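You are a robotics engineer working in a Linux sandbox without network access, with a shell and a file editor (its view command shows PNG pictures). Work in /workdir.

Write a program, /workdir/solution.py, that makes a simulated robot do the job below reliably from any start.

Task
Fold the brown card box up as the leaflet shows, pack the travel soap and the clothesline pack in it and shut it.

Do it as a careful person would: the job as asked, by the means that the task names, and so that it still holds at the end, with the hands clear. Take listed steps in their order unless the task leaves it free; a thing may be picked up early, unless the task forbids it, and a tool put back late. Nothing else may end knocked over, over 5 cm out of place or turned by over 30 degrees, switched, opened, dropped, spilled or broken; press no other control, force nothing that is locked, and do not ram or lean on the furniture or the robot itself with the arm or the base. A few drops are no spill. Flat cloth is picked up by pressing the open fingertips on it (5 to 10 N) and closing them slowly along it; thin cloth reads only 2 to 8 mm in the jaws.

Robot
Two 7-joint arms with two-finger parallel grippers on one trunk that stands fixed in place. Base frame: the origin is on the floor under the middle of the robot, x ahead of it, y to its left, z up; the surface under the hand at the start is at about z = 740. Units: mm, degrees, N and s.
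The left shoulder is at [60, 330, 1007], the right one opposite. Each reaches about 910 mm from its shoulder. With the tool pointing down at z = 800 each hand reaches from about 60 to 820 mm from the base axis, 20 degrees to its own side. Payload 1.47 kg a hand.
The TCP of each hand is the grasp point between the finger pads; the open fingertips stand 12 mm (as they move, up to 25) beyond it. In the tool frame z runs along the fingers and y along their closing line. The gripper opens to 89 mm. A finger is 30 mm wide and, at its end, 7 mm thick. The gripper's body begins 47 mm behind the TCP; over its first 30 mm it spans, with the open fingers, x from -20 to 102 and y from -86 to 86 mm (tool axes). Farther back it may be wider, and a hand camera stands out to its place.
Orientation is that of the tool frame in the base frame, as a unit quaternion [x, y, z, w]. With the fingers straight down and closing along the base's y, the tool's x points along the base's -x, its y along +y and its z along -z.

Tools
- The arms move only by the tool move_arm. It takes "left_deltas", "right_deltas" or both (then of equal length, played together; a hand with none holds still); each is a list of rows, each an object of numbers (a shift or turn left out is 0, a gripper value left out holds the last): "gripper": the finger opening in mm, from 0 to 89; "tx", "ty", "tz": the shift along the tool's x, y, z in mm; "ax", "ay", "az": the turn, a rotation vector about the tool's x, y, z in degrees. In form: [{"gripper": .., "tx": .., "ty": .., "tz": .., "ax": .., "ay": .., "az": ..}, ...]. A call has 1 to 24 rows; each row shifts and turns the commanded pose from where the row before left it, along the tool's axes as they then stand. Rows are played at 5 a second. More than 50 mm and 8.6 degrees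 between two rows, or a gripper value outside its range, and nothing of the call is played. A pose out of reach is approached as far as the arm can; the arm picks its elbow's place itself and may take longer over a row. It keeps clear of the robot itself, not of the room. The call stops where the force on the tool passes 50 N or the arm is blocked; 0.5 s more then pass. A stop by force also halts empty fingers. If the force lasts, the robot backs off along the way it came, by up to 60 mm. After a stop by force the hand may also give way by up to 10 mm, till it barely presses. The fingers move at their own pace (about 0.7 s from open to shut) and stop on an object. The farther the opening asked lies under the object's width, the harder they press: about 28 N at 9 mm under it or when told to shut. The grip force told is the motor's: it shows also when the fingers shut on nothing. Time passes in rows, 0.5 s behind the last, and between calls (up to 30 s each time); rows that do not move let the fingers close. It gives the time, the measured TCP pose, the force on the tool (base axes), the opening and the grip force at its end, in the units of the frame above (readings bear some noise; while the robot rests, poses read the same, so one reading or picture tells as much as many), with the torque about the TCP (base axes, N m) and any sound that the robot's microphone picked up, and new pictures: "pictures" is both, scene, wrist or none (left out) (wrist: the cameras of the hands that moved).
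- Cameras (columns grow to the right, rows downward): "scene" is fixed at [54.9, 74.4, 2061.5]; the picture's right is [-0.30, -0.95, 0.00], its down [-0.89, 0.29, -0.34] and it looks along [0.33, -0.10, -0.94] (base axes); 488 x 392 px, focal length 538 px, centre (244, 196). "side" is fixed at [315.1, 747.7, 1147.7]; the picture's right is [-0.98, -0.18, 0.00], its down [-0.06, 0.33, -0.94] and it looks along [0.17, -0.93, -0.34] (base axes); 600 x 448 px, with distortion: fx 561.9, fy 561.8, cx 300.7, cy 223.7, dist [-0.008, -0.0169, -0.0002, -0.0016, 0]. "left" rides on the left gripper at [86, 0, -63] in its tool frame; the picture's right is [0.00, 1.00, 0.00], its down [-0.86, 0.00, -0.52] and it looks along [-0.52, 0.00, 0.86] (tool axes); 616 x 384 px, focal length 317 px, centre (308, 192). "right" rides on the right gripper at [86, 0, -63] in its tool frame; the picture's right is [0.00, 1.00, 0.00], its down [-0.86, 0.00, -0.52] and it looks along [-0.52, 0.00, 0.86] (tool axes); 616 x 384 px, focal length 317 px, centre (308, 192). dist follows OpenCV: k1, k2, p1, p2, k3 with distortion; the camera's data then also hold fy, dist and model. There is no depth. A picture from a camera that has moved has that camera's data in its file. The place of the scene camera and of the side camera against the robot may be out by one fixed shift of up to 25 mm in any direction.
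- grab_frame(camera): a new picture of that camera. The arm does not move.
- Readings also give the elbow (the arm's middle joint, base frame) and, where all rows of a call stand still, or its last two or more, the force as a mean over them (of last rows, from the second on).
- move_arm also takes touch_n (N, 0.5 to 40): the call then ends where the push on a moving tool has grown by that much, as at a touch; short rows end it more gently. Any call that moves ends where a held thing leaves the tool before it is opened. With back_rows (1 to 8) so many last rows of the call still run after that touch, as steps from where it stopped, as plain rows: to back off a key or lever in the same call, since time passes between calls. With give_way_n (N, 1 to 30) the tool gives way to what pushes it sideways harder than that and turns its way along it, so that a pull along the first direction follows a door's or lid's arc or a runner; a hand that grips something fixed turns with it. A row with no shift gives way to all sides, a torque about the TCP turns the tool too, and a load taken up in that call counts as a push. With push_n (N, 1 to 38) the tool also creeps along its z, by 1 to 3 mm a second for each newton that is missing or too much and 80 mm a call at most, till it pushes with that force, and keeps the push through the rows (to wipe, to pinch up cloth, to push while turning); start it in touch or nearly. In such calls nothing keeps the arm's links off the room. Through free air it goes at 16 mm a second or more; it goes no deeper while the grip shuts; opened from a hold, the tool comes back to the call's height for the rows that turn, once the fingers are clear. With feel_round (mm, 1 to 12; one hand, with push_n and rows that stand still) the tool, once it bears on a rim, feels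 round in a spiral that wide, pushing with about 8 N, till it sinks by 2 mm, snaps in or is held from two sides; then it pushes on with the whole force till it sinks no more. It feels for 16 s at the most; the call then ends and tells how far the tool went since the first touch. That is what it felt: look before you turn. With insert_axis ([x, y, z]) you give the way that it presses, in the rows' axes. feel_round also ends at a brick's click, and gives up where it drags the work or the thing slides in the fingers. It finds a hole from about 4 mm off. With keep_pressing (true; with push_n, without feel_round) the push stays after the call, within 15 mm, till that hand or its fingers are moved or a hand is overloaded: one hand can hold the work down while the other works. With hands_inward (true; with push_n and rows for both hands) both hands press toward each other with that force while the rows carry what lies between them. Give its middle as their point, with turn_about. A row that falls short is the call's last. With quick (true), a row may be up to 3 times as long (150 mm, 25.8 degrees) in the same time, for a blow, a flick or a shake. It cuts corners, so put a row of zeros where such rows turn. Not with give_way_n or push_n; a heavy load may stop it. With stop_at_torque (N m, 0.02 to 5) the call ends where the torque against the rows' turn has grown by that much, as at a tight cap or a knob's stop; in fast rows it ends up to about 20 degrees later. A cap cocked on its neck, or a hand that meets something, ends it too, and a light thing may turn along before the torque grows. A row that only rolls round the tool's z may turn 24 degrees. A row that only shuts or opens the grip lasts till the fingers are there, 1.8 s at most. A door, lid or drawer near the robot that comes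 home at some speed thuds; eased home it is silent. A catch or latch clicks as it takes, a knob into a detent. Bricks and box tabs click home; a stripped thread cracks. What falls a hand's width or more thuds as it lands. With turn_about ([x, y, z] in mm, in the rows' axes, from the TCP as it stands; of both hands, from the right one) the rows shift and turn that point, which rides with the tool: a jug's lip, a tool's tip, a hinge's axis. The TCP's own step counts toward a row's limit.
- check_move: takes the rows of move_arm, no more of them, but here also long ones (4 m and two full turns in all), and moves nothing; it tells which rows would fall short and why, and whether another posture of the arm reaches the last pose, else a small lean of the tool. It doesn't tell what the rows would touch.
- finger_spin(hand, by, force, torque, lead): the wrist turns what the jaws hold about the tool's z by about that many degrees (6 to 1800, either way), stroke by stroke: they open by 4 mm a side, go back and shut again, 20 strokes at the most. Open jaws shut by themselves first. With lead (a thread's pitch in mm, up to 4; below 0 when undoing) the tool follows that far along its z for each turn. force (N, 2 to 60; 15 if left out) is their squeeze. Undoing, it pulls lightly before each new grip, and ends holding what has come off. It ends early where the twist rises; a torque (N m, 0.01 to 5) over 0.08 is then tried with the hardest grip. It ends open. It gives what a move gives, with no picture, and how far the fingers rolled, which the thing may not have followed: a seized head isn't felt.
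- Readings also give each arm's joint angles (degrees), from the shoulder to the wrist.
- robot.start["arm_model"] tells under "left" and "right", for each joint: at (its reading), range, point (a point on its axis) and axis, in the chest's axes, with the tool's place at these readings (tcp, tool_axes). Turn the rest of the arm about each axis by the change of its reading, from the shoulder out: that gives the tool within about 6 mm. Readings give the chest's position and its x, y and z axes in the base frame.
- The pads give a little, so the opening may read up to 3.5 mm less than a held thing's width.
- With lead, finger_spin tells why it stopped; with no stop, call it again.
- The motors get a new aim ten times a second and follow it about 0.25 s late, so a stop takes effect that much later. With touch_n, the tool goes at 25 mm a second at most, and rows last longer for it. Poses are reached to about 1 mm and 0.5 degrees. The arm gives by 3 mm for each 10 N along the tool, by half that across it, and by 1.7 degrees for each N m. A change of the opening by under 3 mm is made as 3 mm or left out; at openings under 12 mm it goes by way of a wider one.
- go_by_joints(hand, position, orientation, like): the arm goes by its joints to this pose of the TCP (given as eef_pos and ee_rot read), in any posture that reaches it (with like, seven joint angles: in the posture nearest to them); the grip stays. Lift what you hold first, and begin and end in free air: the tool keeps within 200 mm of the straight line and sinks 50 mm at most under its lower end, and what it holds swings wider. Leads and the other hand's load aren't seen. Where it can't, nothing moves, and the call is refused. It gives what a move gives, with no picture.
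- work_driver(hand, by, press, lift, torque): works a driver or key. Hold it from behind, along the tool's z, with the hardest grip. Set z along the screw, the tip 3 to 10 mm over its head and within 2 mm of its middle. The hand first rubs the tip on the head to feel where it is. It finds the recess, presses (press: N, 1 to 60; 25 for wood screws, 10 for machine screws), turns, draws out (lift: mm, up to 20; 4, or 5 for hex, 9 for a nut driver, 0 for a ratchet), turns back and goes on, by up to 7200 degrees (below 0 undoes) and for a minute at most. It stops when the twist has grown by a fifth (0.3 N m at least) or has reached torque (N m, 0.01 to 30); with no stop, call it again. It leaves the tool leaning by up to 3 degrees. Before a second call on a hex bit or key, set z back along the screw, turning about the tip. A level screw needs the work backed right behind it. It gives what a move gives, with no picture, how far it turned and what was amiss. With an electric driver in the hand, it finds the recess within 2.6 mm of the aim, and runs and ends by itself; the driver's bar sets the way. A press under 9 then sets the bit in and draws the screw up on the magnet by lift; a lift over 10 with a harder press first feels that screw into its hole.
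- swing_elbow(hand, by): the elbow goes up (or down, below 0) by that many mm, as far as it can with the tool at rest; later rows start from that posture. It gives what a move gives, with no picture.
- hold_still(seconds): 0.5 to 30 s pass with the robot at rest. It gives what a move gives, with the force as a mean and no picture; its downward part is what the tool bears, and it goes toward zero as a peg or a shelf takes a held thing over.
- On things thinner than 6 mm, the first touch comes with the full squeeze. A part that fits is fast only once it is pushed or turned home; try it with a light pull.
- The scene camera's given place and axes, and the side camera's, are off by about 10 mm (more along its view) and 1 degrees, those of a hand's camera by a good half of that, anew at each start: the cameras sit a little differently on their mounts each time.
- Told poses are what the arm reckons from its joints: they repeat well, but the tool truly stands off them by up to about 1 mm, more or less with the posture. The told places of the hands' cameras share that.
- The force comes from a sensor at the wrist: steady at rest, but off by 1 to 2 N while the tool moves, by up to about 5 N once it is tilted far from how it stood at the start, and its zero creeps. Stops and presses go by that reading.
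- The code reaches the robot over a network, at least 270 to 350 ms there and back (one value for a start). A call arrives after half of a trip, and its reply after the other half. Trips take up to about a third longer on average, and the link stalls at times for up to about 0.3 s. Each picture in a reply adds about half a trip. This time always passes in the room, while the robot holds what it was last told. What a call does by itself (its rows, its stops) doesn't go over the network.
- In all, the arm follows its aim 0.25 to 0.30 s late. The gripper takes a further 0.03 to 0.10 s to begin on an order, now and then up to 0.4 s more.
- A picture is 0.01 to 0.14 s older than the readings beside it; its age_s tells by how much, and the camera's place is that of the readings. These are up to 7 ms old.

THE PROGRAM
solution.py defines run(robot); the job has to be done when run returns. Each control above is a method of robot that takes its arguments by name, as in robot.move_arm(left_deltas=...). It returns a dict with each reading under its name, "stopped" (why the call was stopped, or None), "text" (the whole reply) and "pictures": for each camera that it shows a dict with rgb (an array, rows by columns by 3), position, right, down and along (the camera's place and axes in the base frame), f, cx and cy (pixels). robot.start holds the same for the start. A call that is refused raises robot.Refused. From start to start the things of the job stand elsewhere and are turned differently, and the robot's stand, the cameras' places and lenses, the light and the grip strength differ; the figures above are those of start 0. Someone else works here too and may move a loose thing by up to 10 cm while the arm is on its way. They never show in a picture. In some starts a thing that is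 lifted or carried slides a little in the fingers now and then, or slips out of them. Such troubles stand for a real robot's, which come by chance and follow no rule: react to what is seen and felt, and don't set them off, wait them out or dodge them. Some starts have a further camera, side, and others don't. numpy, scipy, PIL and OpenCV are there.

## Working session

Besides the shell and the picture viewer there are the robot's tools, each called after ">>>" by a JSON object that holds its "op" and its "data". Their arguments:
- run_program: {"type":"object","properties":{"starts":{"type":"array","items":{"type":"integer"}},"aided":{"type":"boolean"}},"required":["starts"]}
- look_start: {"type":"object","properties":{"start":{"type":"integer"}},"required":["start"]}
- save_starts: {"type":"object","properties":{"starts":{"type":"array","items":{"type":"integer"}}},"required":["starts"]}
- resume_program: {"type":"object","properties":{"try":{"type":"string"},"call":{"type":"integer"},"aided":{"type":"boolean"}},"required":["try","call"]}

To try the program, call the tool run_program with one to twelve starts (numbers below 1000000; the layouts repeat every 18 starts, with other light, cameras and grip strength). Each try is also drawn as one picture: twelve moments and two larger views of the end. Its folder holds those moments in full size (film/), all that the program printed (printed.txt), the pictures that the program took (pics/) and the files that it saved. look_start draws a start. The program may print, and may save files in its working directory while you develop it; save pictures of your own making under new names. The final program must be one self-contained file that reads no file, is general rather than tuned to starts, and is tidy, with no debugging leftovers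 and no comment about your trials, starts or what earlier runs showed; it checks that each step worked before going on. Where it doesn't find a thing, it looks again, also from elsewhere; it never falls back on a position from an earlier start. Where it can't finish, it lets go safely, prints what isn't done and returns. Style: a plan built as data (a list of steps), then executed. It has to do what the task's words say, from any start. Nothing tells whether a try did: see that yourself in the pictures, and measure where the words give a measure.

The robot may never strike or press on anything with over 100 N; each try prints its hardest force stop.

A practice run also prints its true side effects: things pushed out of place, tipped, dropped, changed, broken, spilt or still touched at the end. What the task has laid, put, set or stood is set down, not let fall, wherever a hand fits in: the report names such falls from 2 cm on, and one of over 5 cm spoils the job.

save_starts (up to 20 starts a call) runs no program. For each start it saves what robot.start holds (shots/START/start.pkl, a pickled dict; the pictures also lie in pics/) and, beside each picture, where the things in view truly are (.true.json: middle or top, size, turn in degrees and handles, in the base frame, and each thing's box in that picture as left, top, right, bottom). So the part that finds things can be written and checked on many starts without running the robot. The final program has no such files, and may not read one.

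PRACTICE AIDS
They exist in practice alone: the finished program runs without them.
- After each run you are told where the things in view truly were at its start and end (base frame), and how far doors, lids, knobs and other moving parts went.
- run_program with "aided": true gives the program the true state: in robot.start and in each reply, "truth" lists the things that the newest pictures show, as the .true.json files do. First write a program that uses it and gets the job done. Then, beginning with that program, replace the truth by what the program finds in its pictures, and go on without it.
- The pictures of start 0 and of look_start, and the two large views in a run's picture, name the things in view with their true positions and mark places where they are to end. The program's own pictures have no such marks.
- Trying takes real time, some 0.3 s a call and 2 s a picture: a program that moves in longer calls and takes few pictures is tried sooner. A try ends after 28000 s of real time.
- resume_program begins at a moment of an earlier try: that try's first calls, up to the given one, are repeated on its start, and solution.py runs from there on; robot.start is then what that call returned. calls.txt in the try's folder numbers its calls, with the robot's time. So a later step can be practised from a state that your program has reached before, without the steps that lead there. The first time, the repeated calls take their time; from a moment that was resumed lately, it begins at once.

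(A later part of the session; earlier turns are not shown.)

```bash
cd /workdir && cat dev/harness.py dev/tr.sh dev/sum.sh; ls runs | tail -30; dev/tr.sh 037_start32 175 205
```

```text
import pickle, time, copy
T0 = time.time()
np.set_printoptions(precision=1, suppress=True, linewidth=220)
TRUTH, FRESH, NCALL, SHOTS, STEP, STATES = {}, set(), [0], [], [''], []
SHORT = {'right side': 'R', 'left side': 'L', 'right back ear': 'rb', 'left back ear': 'lb', 'right front ear': 'rf', 'left front ear': 'lf',
         'front wall': 'F', 'wall top': 'T', 'inner wall': 'I', 'back wall': 'B', 'lid': 'D', 'right lid wing': 'rw', 'left lid wing': 'lw', 'lid flap': 'fl',
         'right wing': 'rw', 'left wing': 'lw', 'flap': 'fl'}
LOGF, CALLF = open('log.txt', 'w'), open('trace.txt', 'w')
_print = print
def print(*a):
    _print(*a); note(*a)
def note(*a):
    _print(*a, file=LOGF); LOGF.flush(); _print('#', *a, file=CALLF); CALLF.flush()
def take_truth(r):
    t = r.get('truth')
    if t:
        if isinstance(t, dict): t = t.get('things', t)
        FRESH.clear()
        for x in t:
            n = x['name'].replace('brown card box ', ''); n = SHORT.get(n, n); TRUTH[n] = x; FRESH.add(n)
def true_box():
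    b = TRUTH['brown card box']
    return Frame(vec(*b['centre'][:2], 740), b['yaw'])
def angles():
    b = TRUTH.get('brown card box')
    if not b: return ''
    return ' '.join(f"{n}{'=' if n in FRESH else '~'}{TRUTH[n]['now']:.0f}" for n in dict.fromkeys(SHORT.values()) if n in TRUTH and abs(TRUTH[n]['now']) > 1.5) + f" box {b['centre'][0]:.0f},{b['centre'][1]:.0f},{b['yaw']:.0f}" + (f" tilt {b['tilt']}" if b['tilt'] else '')
_do = Rig.do
def do(self, call, **a):
    r = _do(self, call, **a); take_truth(r); NCALL[0] += 1
    arms = [m for m in self.arms if m.side + '_deltas' in a]
    held = ''.join(f" H{m.force()}" for m in self.arms if m.preload is not None and m not in arms)
    _print(NCALL[0], call[:4], [k for k in a if 'deltas' not in k] or '', *[f"{m.side[0]} {m.at()} d{m.aimed() - m.at()} F{m.force()} w{m.read('width')} q4={m.read('joint angles')[3]:.0f} q7={m.read('joint angles')[6]:.0f}" for m in arms], held, angles(), file=CALLF)
    for ln in r['text'].split('\n'):
        if not any(ln.strip().startswith(k) for k in ('time_s', 'left_', 'right_', 'chest', 'taken', 'pictures', 'right joints', 'left joints', 'stops so far')) and 'as was asked' not in ln:
            note('   >>', NCALL[0], ln[:200])
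    if call == 'grab_frame':
        m = getattr(self, a['camera'], None); p = dict(r['pictures'][a['camera']]); p['rgb'] = cv2.imencode('.png', p['rgb'])[1]
        SHOTS.append(dict(call=NCALL[0], step=STEP[0], side=a['camera'], picture=p, pose=m.pose() if m else None, truth=copy.deepcopy(TRUTH), fresh=set(FRESH),
                          box=(JOB[0].box.origin, JOB[0].box.yaw) if JOB[0].box else None, angles=dict(JOB[0].angles), state={k: v for k, v in self.state.items() if k.startswith(('left_', 'right_'))}))
    return r
Rig.do = do
JOB = [None]
_fit_box, _find_goods = fit_box, find_goods
def fit_box(view, box, a, names):
    t = time.time(); r = _fit_box(view, box, a, names)
    if r is None: note('   fit NONE', names)
    else:
        tb = true_box() if 'brown card box' in TRUTH else box
        note(f"   fit[{len(SHOTS) - 1}] {r.box.origin[0]:.0f},{r.box.origin[1]:.0f},{r.box.yaw % 360:.1f} d{np.r_[tb.local(r.box.origin)[:2], wrap(r.box.yaw - tb.yaw)]} q={r.quality():.2f}",
             *[f"{SHORT[n]}={r.angles[n]:.1f}" + (f"/{TRUTH[SHORT[n]]['now']:.0f}" if SHORT[n] in TRUTH else '') for n in names], f'{time.time() - t:.1f}s')
    return r
def find_goods(view, goods):
    r = _find_goods(view, goods)
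    _print('   goods', goods.size, r and np.r_[r.origin[:2], r.yaw], file=CALLF)
    return r
_attempt = attempt
def attempt(job, step):
    JOB[0], STEP[0] = job, step.text
    note('##', step.text, '| call', NCALL[0], 't', round(job.rig.state['time_s']), '|', angles())
    try:
        return _attempt(job, step)
    finally:
        pickle.dump(SHOTS, open('shots.pkl', 'wb'))
        fr = lambda f: f and (f.origin, f.yaw)
        STATES.append(dict(step=step.text, call=NCALL[0], box=fr(job.box), goal=fr(job.goal), angles=dict(job.angles), goods={k: fr(v) for k, v in job.goods.items()}, taken=job.table and np.packbits(job.table.taken > 0), mounts=copy.deepcopy(job.eyes.mounts), colours=dict(job.eyes.colours), clicks=job.rig.clicks, preload=[a.preload for a in job.rig.arms], zero=[a.zero for a in job.rig.arms], model={k: job.rig.start[k] for k in ('arm_model', 'chest position', 'chest axes')}))
        pickle.dump(STATES, open('state.pkl', 'wb'))
_run = run
def run(robot):
    if 'arm_model' not in robot.start: robot.start.update(MODEL)
    take_truth(robot.start)
    _run(robot)
    note('## end | call', NCALL[0], 'real', round(time.time() - T0), '|', angles())
MODEL = {'arm_model': {'left': {'at': [27.33, -6.13, 2.08, 111.83, 0.2, 74.25, -150.71], 'range': [[-175.0, 175.0], [-116.0, 118.0], [-175.0, 175.0], [-3.0, 181.0], [-175.0, 175.0], [-95.0, 178.0], [-175.0, 175.0]], 'point': [[60.0, 330.0, 0.0], [60.0, 330.0, 0.0], [32.2, 344.4, 291.3], [77.7, 318.7, 296.9], [383.2, 146.6, 278.8], [383.2, 146.6, 278.8], [449.6, 109.4, 181.9]], 'axis': [[0.0, 0.0, -1.0], [0.4591, 0.8884, 0.0], [0.0948, -0.049, -0.9943], [0.4909, 0.8712, 0.0039], [-0.8392, 0.4717, 0.2707], [0.4901, 0.8717, 0.0005], [-0.0008, -0.0001, 1.0]], 'slides': [False, False, False, False, False, False, False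], 'tcp': [449.7, 109.4, 32.1], 'tool_axes': [[-1.0, 0.001, -0.0008], [0.001, 1.0, 0.0001], [0.0008, 0.0001, -1.0]]}, 'right': {'at': [81.63, -27.59, -49.72, 124.11, -21.36, 75.61, -139.17], 'range': [[-175.0, 175.0], [-116.0, 118.0], [-175.0, 175.0], [-3.0, 181.0], [-175.0, 175.0], [-95.0, 178.0], [-175.0, 175.0]], 'point': [[60.0, -330.0, 0.0], [60.0, -330.0, 0.0], [40.2, -464.3, 259.7], [84.2, -440.3, 275.4], [367.0, -232.7, 260.0], [367.0, -232.7, 260.0], [424.4, -182.9, 162.9]], 'axis': [[0.0, 0.0, 1.0], [-0.9893, 0.1456, 0.0], [-0.0674, -0.4583, 0.8863], [-0.5411, 0.7631, 0.3534], [0.7319, 0.6343, -0.2491], [-0.6548, 0.7558, 0.0007], [-0.0009, 0.0001, -1.0]], 'slides': [False, False, False, False, False, False, False], 'tcp': [424.2, -182.9, 13.1], 'tool_axes': [[-1.0, -0.0013, 0.0009], [-0.0013, 1.0, 0.0001], [-0.0009, 0.0001, -1.0]]}}, 'chest position': [-0.1, -0.1, 1007.2], 'chest axes': [[1.0, -0.0004, 0.0], [0.0004, 1.0, 0.0], [0.0, 0.0, 1.0]]}
#!/bin/bash
# tr.sh RUN FROM TO : compact trace of calls FROM..TO
grep -v "stops so far" /workdir/runs/$1/trace.txt | awk -v a=$2 -v b=$3 '/^[0-9]+ /{n=$1} n>=a && n<=b' | sed -E "s/ +/ /g; s/\[ /[/g; s/ \]/]/g; s/\['push_n', 'keep_pressing', 'insert_axis'\]/press/; ${4:-s/zzzz//}" | cut -c1-${5:-220}
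#!/bin/bash
# summary of the last N runs: failures and notes with their step, and the end line
cd /workdir; for d in $(ls -d runs/* | tail -${1:-1}); do echo "== $d"; cut -c1-${2:-190} $d/log.txt | grep -v -e 'held thing left' -e '^Not done' -e '^The box is' | awk '/^##/{last=$0; next} {if(last)print last; last=""; print} END{print last}' | head -${3:-24}; done
031_start5
031_start9
032_start15
032_start5
032_start9
033_start11
033_start13
033_start15
033_start2
033_start4
033_start9
034_start18
034_start22
034_start26
034_start28
034_start33
034_start34
035_start40
035_start46
036_start19
036_start40
036_start46
037_start21
037_start24
037_start25
037_start30
037_start32
037_start35
037_start36
037_start64
175 move l [-47.2 -75.5 42.2] d[-0.8 -0.5 -0.2] F[1.2 0.1 1.9] w25.2 q4=80 q7=34 H[-0.1 2.6 28.8] R=90 L=90 rb=89 lb=87 rf=90 lf=90 F=90 T=98 I=61 box 494,-175,179
176 move l [-47.2 -77.6 42.5] d[-0.8 -1.4 1.6] F[-1.4 5.4 -2.] w22.8 q4=80 q7=33 H[0.2 2.5 29.2] R=90 L=90 rb=89 lb=87 rf=90 lf=90 F=89 T=93 I=69 box 494,-175,179
177 move l [-46.1 -80.3 43.3] d[-1.9 -1.2 3.7] F[-1. 5.1 -5.7] w19.6 q4=81 q7=33 H[0.7 1.5 29.4] R=90 L=90 rb=89 lb=87 rf=90 lf=90 F=89 T=84 I=83 box 493,-174,179
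178 move l [-46.1 -82.9 43.8] d[-1.9 -0.1 4.1] F[-1.1 4.1 -5.9] w14.3 q4=82 q7=33 H[0.8 1.5 29.3] R=90 L=90 rb=89 lb=87 rf=90 lf=90 F=89 T=72 I=101 box 493,-174,179
179 move l [-46.2 -83. 43.8] d[-1.8 0. -2.9] F[6. -1.5 5.8] w14.3 q4=81 q7=33 H[0.1 1.2 28.4] R=90 L=90 rb=89 lb=87 rf=90 lf=90 F=89 T=72 I=102 box 493,-174,179
180 move r [-0.7 39.1 20.8] d[-8.7 0.1 16.1] F[0.3 0.2 -0.3] w0.0 q4=133 q7=60 R=90 L=90 rb=89 lb=87 rf=90 lf=90 F=89 T=72 I=102 box 495,-174,179
181 move r [0.2 27.5 90.9] d[0.8 -0.2 -0.9] F[0.1 0.3 -0.4] w0.0 q4=133 q7=73 R=90 L=90 rb=89 lb=87 rf=90 lf=90 F=90 T=72 I=102 box 495,-174,179
182 move r [57.3 110.1 90.2] d[0.7 -0.1 -0.2] F[-0.3 0.1 -0.1] w0.0 q4=146 q7=72 R=90 L=90 rb=89 lb=87 rf=90 lf=90 F=90 T=71 I=103 box 495,-174,179
183 move r [57.5 109.8 90.4] d[0.5 0.2 -0.4] F[-0.8 1.1 -0.2] w0.0 q4=143 q7=-72 R=90 L=90 rb=89 lb=87 rf=90 lf=90 F=90 T=71 I=104 box 495,-174,179
184 move r [57.2 -82.2 85.1] d[0.8 0.2 -0.1] F[-0.8 1. -0.1] w0.0 q4=145 q7=-27 R=90 L=90 rb=89 lb=87 rf=90 lf=90 F=90 T=71 I=104 box 496,-174,179
185 move ['touch_n'] r [57.9 -81.4 70.4] d[0.1 -0.6 -0.4] F[-0.2 -0.1 0.] w0.0 q4=145 q7=-26 R=90 L=90 rb=89 lb=87 rf=90 lf=90 F=90 T=71 I=104 box 496,-174,179
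186 move r [57.5 -82. 63.7] d[0.5 0. 0.3] F[0.3 -0.3 0.3] w0.0 q4=145 q7=-26 R=90 L=90 rb=89 lb=87 rf=90 lf=90 F=90 T=70 I=104 box 496,-174,179
187 move r [58.8 -81.6 61.9] d[0.8 0.4 -0.9] F[-1.2 -0.5 1.9] w0.0 q4=146 q7=-25 R=90 L=90 rb=89 lb=87 rf=90 lf=90 F=90 T=70 I=104 box 496,-174,179
188 move r [59.3 -81.6 60.9] d[2.1 1.7 -4.8] F[-0.9 -0.8 8.4] w0.0 q4=146 q7=-25 R=90 L=90 rb=89 lb=87 rf=90 lf=90 F=90 T=70 I=105 box 496,-174,179
189 move r [59.2 -81.6 60.6] d[4. 2.8 -9.1] F[-1.2 -0. 15.7] w0.0 q4=146 q7=-24 R=90 L=90 rb=89 lb=87 rf=90 lf=90 F=90 T=70 I=105 box 496,-174,179
190 move r [59.3 -81.6 60.4] d[5.3 4.1 -13.] F[-1. 0.1 22.8] w0.0 q4=147 q7=-23 R=90 L=90 rb=89 lb=87 rf=90 lf=90 F=90 T=70 I=105 box 496,-174,179
191 move r [59.3 -81.3 60.4] d[6.5 4.9 -16.4] F[-0.5 1.4 28.5] w0.0 q4=147 q7=-22 R=90 L=90 rb=89 lb=87 rf=90 lf=90 F=90 T=70 I=105 box 496,-174,179
192 move r [59.2 -81.3 60.3] d[7.7 6.6 -19.2] F[-1.5 0.5 33.] w0.0 q4=147 q7=-22 R=90 L=90 rb=89 lb=87 rf=90 lf=90 F=90 T=70 I=105 box 496,-174,179
193 move r [57.2 111. 90.8] d[0.8 -1. -0.8] F[0.3 0.3 -0.4] w0.0 q4=144 q7=-72 R=90 L=89 rb=89 lb=87 rf=90 lf=90 F=90 T=70 I=107 box 496,-174,179
194 move l [-48.6 -83.2 41.2] d[0.6 0.2 -0.3] F[0.2 0.3 0.2] w33.6 q4=81 q7=33 R=90 L=89 rb=89 lb=87 rf=90 lf=90 F=90 T=70 I=106 box 496,-174,179
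195 move l [-48.6 -83.4 101.] d[-0. 0.2 0.2] F[-0. 0.1 -0.1] w33.6 q4=80 q7=34 R=90 L=89 rb=89 lb=87 rf=90 lf=90 F=90 T=70 I=106 box 496,-174,179
196 move r [49.6 111.4 220.8] d[0.6 -0.9 -0.8] F[0.4 0.4 -0.4] w0.0 q4=134 q7=-66 R=90 L=89 rb=89 lb=87 rf=90 lf=90 F=90 T=70 I=106 box 496,-174,179
197 move r [-0.6 331.1 238.6] d[0.6 -1.1 1.4] F[0.1 0.6 -0.1] w0.0 q4=116 q7=70 R=90 L=89 rb=89 lb=87 rf=90 lf=90 F=90 T=70 I=106 box 496,-174,179
198 move l [-48.5 -83.1 219.4] d[0. -0.2 0.6] F[0.2 -0.1 -0.1] w33.6 q4=68 q7=36 R=90 L=89 rb=89 lb=87 rf=90 lf=90 F=90 T=70 I=106 box 496,-174,179
199 move l [-0.5 -149.2 220.1] d[0.5 -0.8 -0.1] F[-0. 0.1 0.] w88.9 q4=94 q7=120 R=90 L=89 rb~89 lb~87 rf=90 lf=90 F=90 T=70 I=106 box 496,-174,179
200 grab ['camera'] R=90 L=89 rb~89 lb~87 rf=90 lf=90 F=90 T=70 I=106 box 496,-174,179
# fit[24] 497,-172,178.9 d[-1. -1.7 -0.1] q=0.35 F=90.5/90 0.3s
# ## fold the back wall up | call 200 t 487 | R=90 L=89 rb~89 lb~87 rf=90 lf=90 F=90 T=70 I=106 box 496,-174,179
201 move r [0.4 330.3 240.5] d[-0.4 -0.3 -0.5] F[0.3 0.4 -0.2] w0.0 q4=117 q7=71 R=90 L=89 rb~89 lb~87 rf=90 lf=90 F=90 T=70 I=106 box 496,-174,179
202 move l [5.6 -37.1 200.9] d[0. 1.3 -1.1] F[-0. 0.1 0.] w88.9 q4=77 q7=127 R=90 L=89 rb=89 lb=87 rf=90 lf=90 F=90 T=70 I=106 box 496,-174,179
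203 grab ['camera'] R=90 L=89 rb=89 lb=87 rf=90 lf=90 F=90 T=70 I=106 box 496,-174,179
# fit[25] 497,-173,178.7 d[-1. -0.9 -0.3] q=0.41 B=0.1/-0 0.6s
204 move l [1.1 -81.5 90.1] d[-1.1 -1.5 -0.1] F[0.2 0. 0.] w33.9 q4=90 q7=38 R=90 L=89 rb=89 lb=87 rf=90 lf=90 F=90 T=70 I=106 box 496,-174,179
205 move ['touch_n'] l [1.5 -81.5 39.] d[-1.5 -1.5 1.] F[-0. 0.1 0.3] w33.9 q4=92 q7=37 R=90 L=89 rb=89 lb=87 rf=90 lf=90 F=90 T=70 I=106 box 496,-174,179
```

```bash
cd /workdir && cat dev/model.py dev/vision.py
```

```text
Panel = namedtuple("Panel", "parent out outline")


def build_panels():
    """The flat card's panels. An outline begins and ends on the crease that joins the panel to its parent."""
    def mirrored(*points):
        return np.array([*points, *((-x, y) for x, y in points[::-1])])

    top, inner, end = -HALF_Y - np.cumsum(FRONT)
    panels = {"floor": Panel(None, Y, mirrored((HALF_X, -HALF_Y), (HALF_X, HALF_Y))),
              "front wall": Panel("floor", -Y, mirrored((HALF_X, -HALF_Y), (HALF_X, top))),
              "wall top": Panel("front wall", -Y, mirrored((HALF_X, top), (HALF_X, inner))),
              "inner wall": Panel("wall top", -Y, mirrored((79, inner), (76, end), (62, end - 3), (27, end - 3), (24, end))),
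              "back wall": Panel("floor", Y, mirrored((HALF_X, HALF_Y), (HALF_X, LID_Y))),
              "lid": Panel("back wall", Y, mirrored((WING_X, LID_Y), (WING_X, FLAP_Y))),
              "flap": Panel("lid", Y, mirrored((72, FLAP_Y), (61, FLAP_Y + FLAP)))}
    for sx, hand in HANDS.items():
        rim, wing = HALF_X + SIDE, WING_X + WING
        panels[f"{hand} side"] = Panel("floor", X * sx, vec((HALF_X, -EAR_Y), (rim, -EAR_Y), (rim, EAR_Y), (HALF_X, EAR_Y)) * (sx, 1))
        panels[f"{hand} wing"] = Panel("lid", X * sx, vec(
            (WING_X, 150), (98, 159), (117, 179), (wing, 203), (wing, 281), (WING_X, 299)) * (sx, 1))
        for sy, word in ((1, "back"), (-1, "front")):
            panels[f"{hand} {word} ear"] = Panel(f"{hand} side", Y * sy, vec(
                (84.5, EAR_Y), (84.5, 143), (126, 143), (137.5, 128), (rim, EAR_Y)) * (sx, sy))
    return panels


PANELS = build_panels()


def placed(angles):
    """For each panel the turn and the shift that take it from the flat card to its place in the box frame."""
    places = {None: (np.eye(3), np.zeros(3))}
    for name, (parent, out, outline) in PANELS.items():
        (R, t), hinge, bend = places[parent], vec(*outline[0], CARD / 2), turn(np.cross(out, Z) * angles[name])
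        places[name] = R @ bend, t + R @ (hinge - bend @ hinge)
    return [np.array(part) for part in zip(*(places[name] for name in PANELS))]


class Blank:
    """The card's cut edges and creases in short pieces, and how they look to a camera."""

    BAND, RIM, EDGE, FOLD = range(4)        # dark line, corrugated cut, outline on the table, outer corner
    PIECE, CORNER = 28.0, vec(-200, -260)

    def __init__(self):
        self.chart = np.full((660, 400), -1, np.int16)
        for i, panel in enumerate(PANELS.values()):
            cv2.fillPoly(self.chart, [np.round(panel.outline - self.CORNER).astype(np.int32)], i)
        pieces = [(0, ((26 * sx, SLOT_Y), (63 * sx, SLOT_Y)), (0, -1), True) for sx in HANDS]
        for i, (parent, _, outline) in enumerate(PANELS.values()):
            for k, (a, b) in enumerate(zip(outline, np.roll(outline, -1, 0))):
                out, crease = unit((b[1] - a[1], a[0] - b[0])), bool(parent) and k == len(outline) - 1
                out *= np.sign(out @ (a - outline.mean(0)))
                stops = np.linspace(a, b, int(round(np.linalg.norm(b - a) / self.PIECE)) + 1)
                pieces += [(i, (p, q), out, crease) for p, q in zip(stops, stops[1:])
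                           if crease or self.panel_at((p + q) / 2 + out * 1.5) < 0]
        self.panel, ends, out, self.crease = map(np.array, zip(*pieces))
        self.ends, self.out = np.insert(ends, 2, CARD / 2, axis=2), np.insert(out, 2, 0, axis=1)

    def panel_at(self, points):
        cell = np.clip(np.round(points[..., :2] - self.CORNER), 0, (399, 659)).astype(int)
        return self.chart[cell[..., 1], cell[..., 0]]

    def lead(self, places, eye, points):
        """How far before each point the line of sight meets another panel; below 0 behind it, nan if it meets none."""
        R, t = places
        start, end = np.einsum("pji,pj->pi", R, eye - t)[:, None], (points - t[:, None]) @ R
        part = (CARD / 2 - start[..., 2]) / (end[..., 2] - start[..., 2] + 1e-9)
        index = np.arange(len(R))[:, None]
        met = (self.panel_at(start + (end - start) * part[..., None]) == index) & (part > 0) & (self.panel != index)
        return (1 - np.fmin.reduce(np.where(met, part, np.nan))) * np.linalg.norm(points - eye, axis=1)

    def marks(self, angles, eye):
        """What shows from a place in the box frame: kinds, panels, and both ends and an outer point on the flat card."""
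        places = placed(angles)
        R, t = (part[self.panel] for part in places)
        bend = np.array([angles[name] for name in PANELS])[self.panel]
        middle, out = np.einsum("nij,nj->ni", R, self.ends.mean(1)) + t, np.einsum("nij,nj->ni", R, self.out)
        sight = (eye - middle) / np.linalg.norm(eye - middle, axis=1, keepdims=True)
        face, cut = np.sum(R[..., 2] * sight, 1), np.sum(out * sight, 1)
        beyond, low = self.lead(places, eye, middle + out * 7), middle[:, 2] < 8
        corner = self.crease & (bend > 45)
        cases = (                           # when, kind, and where: towards the inner face and outwards, in half thicknesses
            (corner & (cut - face > -0.3), self.FOLD, -1, 1),
            (corner & (face > 0.1) & (cut < -0.1), self.BAND, 1, -1),
            (self.crease & ~corner & (np.abs(face) > 0.25), self.BAND, np.sign(face), 0),
            (self.crease, -1, 0, 0),
            (low & (np.abs(beyond) < 5), self.BAND, np.sign(face), 1),
            (~low & (cut > 0.35) & (np.abs(self.out[:, 0]) > 0.5), self.RIM, 0, 0),
            (cut > 0.1, self.BAND, 0, 0),
            (np.isnan(beyond) & (np.abs(face) > 0.3), self.EDGE, np.sign(face), 0))
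        when, *values = zip(*cases)
        kind, lift, spread = (np.select(when, choices, -1) for choices in values)
        shift = (Z * lift[:, None] + self.out * spread[:, None]) * CARD / 2
        points = np.concatenate([self.ends, (self.ends.mean(1) + self.out)[:, None]], 1) + shift[:, None]
        shown = (kind >= 0) & ~(self.lead(places, eye, middle + np.einsum("nij,nj->ni", R, shift)) > np.where(kind == self.RIM, 0, 4))
        return kind[shown], self.panel[shown], points[shown]


BLANK = Blank()


# ---------------------------------------------------------------- seeing

CELL = 3.0
GROUND = np.dstack(np.meshgrid(np.arange(60, 1000, CELL), np.arange(-780, 560, CELL), TABLE))
FLAT = dict.fromkeys(PANELS, 0.0)
WHITE = vec(-0.18, 0, 0.25)     # as measured from the table's colour
SEEN, SURE = 0.17, 0.28         # the mean merit of its marks from which the box counts as seen, and beyond doubt


def blur(image, sigma):
    return cv2.GaussianBlur(image.astype(np.float32), (0, 0), sigma)


def pick(image, pixels):
    """The image's values at an array of places."""
    grid = pixels.reshape(-1, pixels.shape[-2], 2).astype(np.float32)
    return cv2.remap(image, grid, None, cv2.INTER_LINEAR).reshape(pixels.shape[:-1] + image.shape[2:])


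class View:
    """A picture of a hand's camera. Colours are logarithms, measured from the table's."""

    def __init__(self, picture, table_colour, mount):
        self.picture, self.mount = picture, mount
        self.colour = np.log(picture["rgb"] + 4.0) - table_colour
        red, green, blue = np.moveaxis(blur(self.colour, 1.5), 2, 0)
        self.light, self.tint = blur(self.colour.mean(2), 0.6), blur(self.colour[..., 0] - self.colour[..., 2], 1)
        brown = (red - blue > np.interp(green, [-1.2, -0.6], [-0.07, -0.22])) & (red - green > -0.13) & (green - blue < 0.4)
        self.brown = cv2.morphologyEx(brown.astype(np.float32), cv2.MORPH_CLOSE, np.ones((5, 5)))
        self.channels = np.dstack([self.light, self.tint, cv2.erode(self.brown, np.ones((7, 7)), borderValue=0)])

    def camera(self, mount=None):
        """The camera's place and axes, with the error of its mount taken out."""
        mount = self.mount if mount is None else mount
        axes = np.column_stack([self.picture[key] for key in ("right", "down", "along")])
        return self.picture["position"] + axes @ mount[:3], axes @ turn(mount[3:])

    def project(self, points, mount=None):
        eye, axes = self.camera(mount)
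        p = (points - eye) @ axes
        return p[..., :2] / np.maximum(p[..., 2:], 1) * self.picture["f"] + (self.picture["cx"] - 0.5, self.picture["cy"] - 0.5)


class Sighting:
    """The marks of the box that a view should show, and how well it shows each of them a little to either side."""

    CHANCE = vec(0.5, 0.35, 0.25, 0.6)      # for each kind of mark, the strength that tells neither for nor against it

    def __init__(self, view, box, angles, reach):
        self.view, self.box, self.angles, self.reach = view, box, angles, reach
        kind, self.panel, self.points = BLANK.marks(angles, box.local(view.camera()[0]))
        a, b, outer = np.moveaxis(self.pixels(box, angles), 1, 0)
        self.middle, length = (a + b) / 2, np.linalg.norm(b - a, axis=1, keepdims=True) + 1e-6
        self.across = (b - a)[:, ::-1] * (1, -1) / length
        self.across *= np.sign(np.sum(self.across * (outer - self.middle), 1, keepdims=True))
        along = a[:, None] + (b - a)[:, None] * np.linspace(0.05, 0.95, 14)[:, None]
        grid = along[:, :, None] + self.across[:, None, None] * np.arange(-reach - 7, reach + 8)[:, None]
        light, tint, brown = np.moveaxis(pick(view.channels, grid), 3, 0)

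        def smooth(rows, sigma, order=0):
            return ndimage.gaussian_filter1d(rows, sigma, order=order, mode="nearest")

        def peak(rows, width):
            return rows - np.maximum(np.roll(rows, width, 1), np.roll(rows, -width, 1))

        level = light.mean(1)
        strength = np.choose(kind[:, None], [
            smooth(level, 2.2, 2) / 0.004, peak(smooth(np.abs(light[:, 2:] - light[:, :-2]).mean(1), 1), 5) / 0.08,
            smooth(tint.mean(1) + 0.5 * level, 1.8, 1) / 0.02, np.abs(smooth(level, 1.2, 1)) / 0.04])[:, 7:-7]
        self.kind, self.valid = kind, (brown.min(1) > 0.5)[:, 7:-7] & (length > 7)
        self.merit = np.where(self.valid, np.maximum(strength, 0) / np.hypot(strength, 1) - self.CHANCE[kind, None], 0)

    def pixels(self, box, angles, mount=None):
        R, t = (part[self.panel] for part in placed(angles))
        return self.view.project(box.world(self.points @ R.transpose(0, 2, 1) + t[:, None]), mount)

    def offsets(self, box, angles, mount=None):
        """How far each mark would lie to the side if the box, its creases or the camera stood otherwise."""
        return np.sum((self.pixels(box, angles, mount)[:, :2].mean(1) - self.middle) * self.across, 1)

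    def score(self):
        return self.merit.max(1).sum()

    def quality(self):
        """The mean merit of the marks in view."""
        return self.score() / max(self.valid[:, self.reach].sum(), 15)

    def best_place(self):
        """The nearby place of the box at which its marks show best, and their score there."""
        steps = np.mgrid[-14:14.1:1.4, -14:14.1:1.4, -4:4.1:0.5].reshape(3, -1).T
        slopes = np.array([self.offsets(self.box.moved(*step), self.angles) for step in np.eye(3)])
        columns = np.clip(np.round(steps @ slopes) + self.reach, 0, 2 * self.reach).astype(int)
        merit = ndimage.maximum_filter1d(self.merit, 3)
        scores = merit[np.arange(len(merit)), columns].sum(1) - np.linalg.norm(steps * (0.08, 0.08, 0.2), axis=1)
        return self.box.moved(*steps[scores.argmax()]), scores.max()

    def found(self):
        """Where each mark truly lies to the side, and how much that counts."""
        rows, best = np.arange(len(self.merit)), self.merit.argmax(1)
        inner = np.clip(best, 1, 2 * self.reach - 1)
        before, top, after = (self.merit[rows, inner + k] for k in (-1, 0, 1))
        whole = (best == inner) & self.valid[rows, inner - 1] & self.valid[rows, inner + 1]
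        return inner - self.reach + (after - before) / np.maximum(4 * top - 2 * (before + after), 1e-6), np.maximum(top, 0) * whole


def adjust(sightings, state, spread, slack=1.0):
    """The changes that bring the marks onto what the views show; state(change, sighting) gives box, angles and mount."""
    targets = [sighting.found() for sighting in sightings]

    def misses(change):
        miss = np.concatenate([(s.offsets(*state(change, s)) - offset) * (weight > 0) for s, (offset, weight) in zip(sightings, targets)])
        weights = np.concatenate([weight for _, weight in targets])
        return np.r_[np.sign(miss) * slack * np.sqrt(4 * weights * np.log1p((miss / slack) ** 2)), change / spread]

    return least_squares(misses, np.zeros(len(spread)), x_scale=spread, max_nfev=30).x


def fit_box(view, box, angles, names):
    """The sighting with the box's place and the named creases' angles as a view shows them, or None."""
    def state(change, _):
        return box.moved(*change[:3]), {**angles, **{name: angles[name] + by for name, by in zip(names, change[3:])}}

    expected, fits = (box, angles), []
    for reach, turns in ((0, (0,)), (104, (-8, 0, 8))):
        box, angles = expected
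        shifts = np.arange(-reach, reach + 1, 26)
        box, _ = max((Sighting(view, box.moved(x, y, yaw), angles, 36).best_place() for x in shifts for y in shifts for yaw in turns),
                     key=lambda place: place[1])
        for name in names:
            trials = np.arange(-16 if "ear" in name else -2, 125, 1 if name in ("back wall", "lid") else 2)
            angles = max(({**angles, name: angle} for angle in trials),
                         key=lambda a: Sighting(view, box, a, 3).score() - min(abs(a[name] - angles[name]) / 20, 1))
        for slack in (5, 3, 3):
            box, angles = state(adjust([Sighting(view, box, angles, slack)], state, vec(8, 8, 3, *[8] * len(names))), None)
        fits.append(Sighting(view, box, angles, 2))
        if fits[-1].quality() > SURE:
            break
    best = max(fits, key=Sighting.score)
    return best if best.quality() > SEEN else None


def matches(top, shape, reach, yaws):
    """Places where a flat shape, given as a test of points, stands out on a top view; the best come first."""
    steps, found = np.arange(-(reach // CELL), reach // CELL + 1) * CELL, []
    for yaw in yaws:
        inside = shape(np.dstack(np.meshgrid(steps, steps, 0)) @ turn(Z * yaw))
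        match = cv2.filter2D(top, -1, blur(inside, 1.5) - blur(inside, 8), borderType=cv2.BORDER_CONSTANT)
        found.append((match.max(), Frame(GROUND.reshape(-1, 3)[match.argmax()], yaw)))
    return [place for _, place in sorted(found, key=lambda pair: -pair[0])]


def find_card(views):
    """The flat card's place: it is paler than the wood, and its creases tell the likely places apart."""
    def paleness(view):
        _, tint, brown = np.moveaxis(pick(view.channels, view.project(GROUND)), 2, 0)
        return np.clip(blur(tint * brown, 8) / (blur(brown, 8) + 1e-6) - tint, -0.04, 0.04) * (brown > 0.99)

    likely = matches(sum(map(paleness, views)), lambda points: BLANK.panel_at(points) >= 0, 390, range(0, 360, 4))[:8]
    return max(likely, key=lambda place: sum(Sighting(view, place, FLAT, 36).best_place()[1] for view in views))


def corners(thing, goods):
    return thing.world(vec(*((x, y, z) for x in (-0.5, 0.5) for y in (-0.5, 0.5) for z in (0, 1))) * goods.size + Z * 5)


def find_goods(view, goods):
    """The place of a pack that lies flat, x along its length, or None. White, as of its stripe or of glare, tells nothing."""
    red, green, blue = np.moveaxis(blur(view.colour - WHITE, 0.8), 2, 0)
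    hue, chroma = atan(green - blue, red - green), np.hypot(green - blue, red - green)
    hued = (hue > goods.hues[0]) & (hue < goods.hues[1])
    own, other = hued & (chroma > goods.chroma), ~hued & (chroma > 0.12)
    top = pick(own.astype(np.float32), view.project(GROUND + Z * goods.size[2]))
    guess = matches(top, lambda points: np.all(np.abs(points) < vec(*goods.size) / 2, 2), 100, range(0, 180, 10))[0]
    outline = view.project(corners(guess, goods))
    pixels = np.argwhere(own | other)[::2, ::-1]
    pixels = pixels[np.all((pixels > outline.min(0) - 25) & (pixels < outline.max(0) + 25), 1)]
    truly = own[pixels[:, 1], pixels[:, 0]]
    if truly.sum() < 100:
        return None

    def covered(change, soft):
        sides = ConvexHull(view.project(corners(guess.moved(*change), goods))).equations
        return np.clip(0.5 - np.max(pixels @ sides[:, :2].T + sides[:, 2], 1) / soft, 0, 1)

    change = np.zeros(3)
    for soft in (12, 3):
        change = least_squares(lambda c: covered(c, soft) - truly, change).x
    inside = covered(change, 3) > 0.5
    return guess.moved(*change) if np.sum(inside & truly) > 0.7 * np.sum(inside | truly) else None


class Table:
    """Where the table's top is bare, or bears nothing but the flat card."""

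    def __init__(self, views):
        def bare(view):
            bright = blur(view.light, 2) > np.percentile(view.light[view.brown > 0], 70) - 0.3
            return pick(view.brown * bright, view.project(GROUND))

        self.taken = ndimage.binary_opening(sum(map(bare, views)) < 0.5, np.ones((3, 3))).astype(np.float32)

    def room(self, wish, xs, ys):
        """The place near a wished one where the box, its lid to the right, has so much room along its own axes."""
        (left, right), (front, back) = np.round(vec(xs, ys) / CELL).astype(int)
        overlap = cv2.boxFilter(self.taken, -1, (right - left, back - front), anchor=(right, back), normalize=False)
        distance = np.linalg.norm(GROUND[..., :2] - wish, axis=2)
        return Frame(GROUND.reshape(-1, 3)[np.where(distance < 160, 3 * overlap + distance, np.inf).argmin()], 180)


class Eyes:
    """The two hand cameras, and what is known of how they sit on their mounts."""

    MOUNT_ERROR = vec(4, 4, 4, 0.4, 0.4, 0.4)

    def __init__(self, rig):
        self.rig, self.colours, self.mounts = rig, {}, {arm.side: np.zeros(6) for arm in rig.arms}

    def take(self, arm):
        picture = self.rig.do("grab_frame", camera=arm.side)["pictures"][arm.side]
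        self.colours.setdefault(arm.side, np.median(np.log(picture["rgb"][120:230, 100:-100] + 4.0), axis=(0, 1)))
        return View(picture, self.colours[arm.side], self.mounts[arm.side])

    def calibrate(self, views, box, least):
        """Measures the flat card's place and the cameras' mounts together, on views of which so many must show it."""
        def state(change, sighting):
            first = 3 if sighting.view.mount is self.mounts["left"] else 9
            return box.moved(*change[:3]), FLAT, sighting.view.mount + change[first:first + 6]

        places, before = [box] * len(views), {side: mount.copy() for side, mount in self.mounts.items()}
        for _ in range(2):
            places = [Sighting(view, place, FLAT, 36).best_place()[0] for view, place in zip(views, places)]
        for reach, slack in ((4, 10), (5, 2), (3, 1)):
            sightings = [Sighting(view, place, FLAT, reach) for view, place in zip(views, places)]
            change = adjust(sightings, state, np.r_[30, 30, 10, self.MOUNT_ERROR, self.MOUNT_ERROR], slack)
            box = box.moved(*change[:3])
            self.mounts["left"] += change[3:9]
            self.mounts["right"] += change[9:]
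            places = [box] * len(views)
        if sum(Sighting(view, box, FLAT, 2).quality() > SEEN for view in views) < least:
            for side, mount in before.items():
                self.mounts[side][:] = mount
            raise Failed("the views do not agree on the card")
        return box
```

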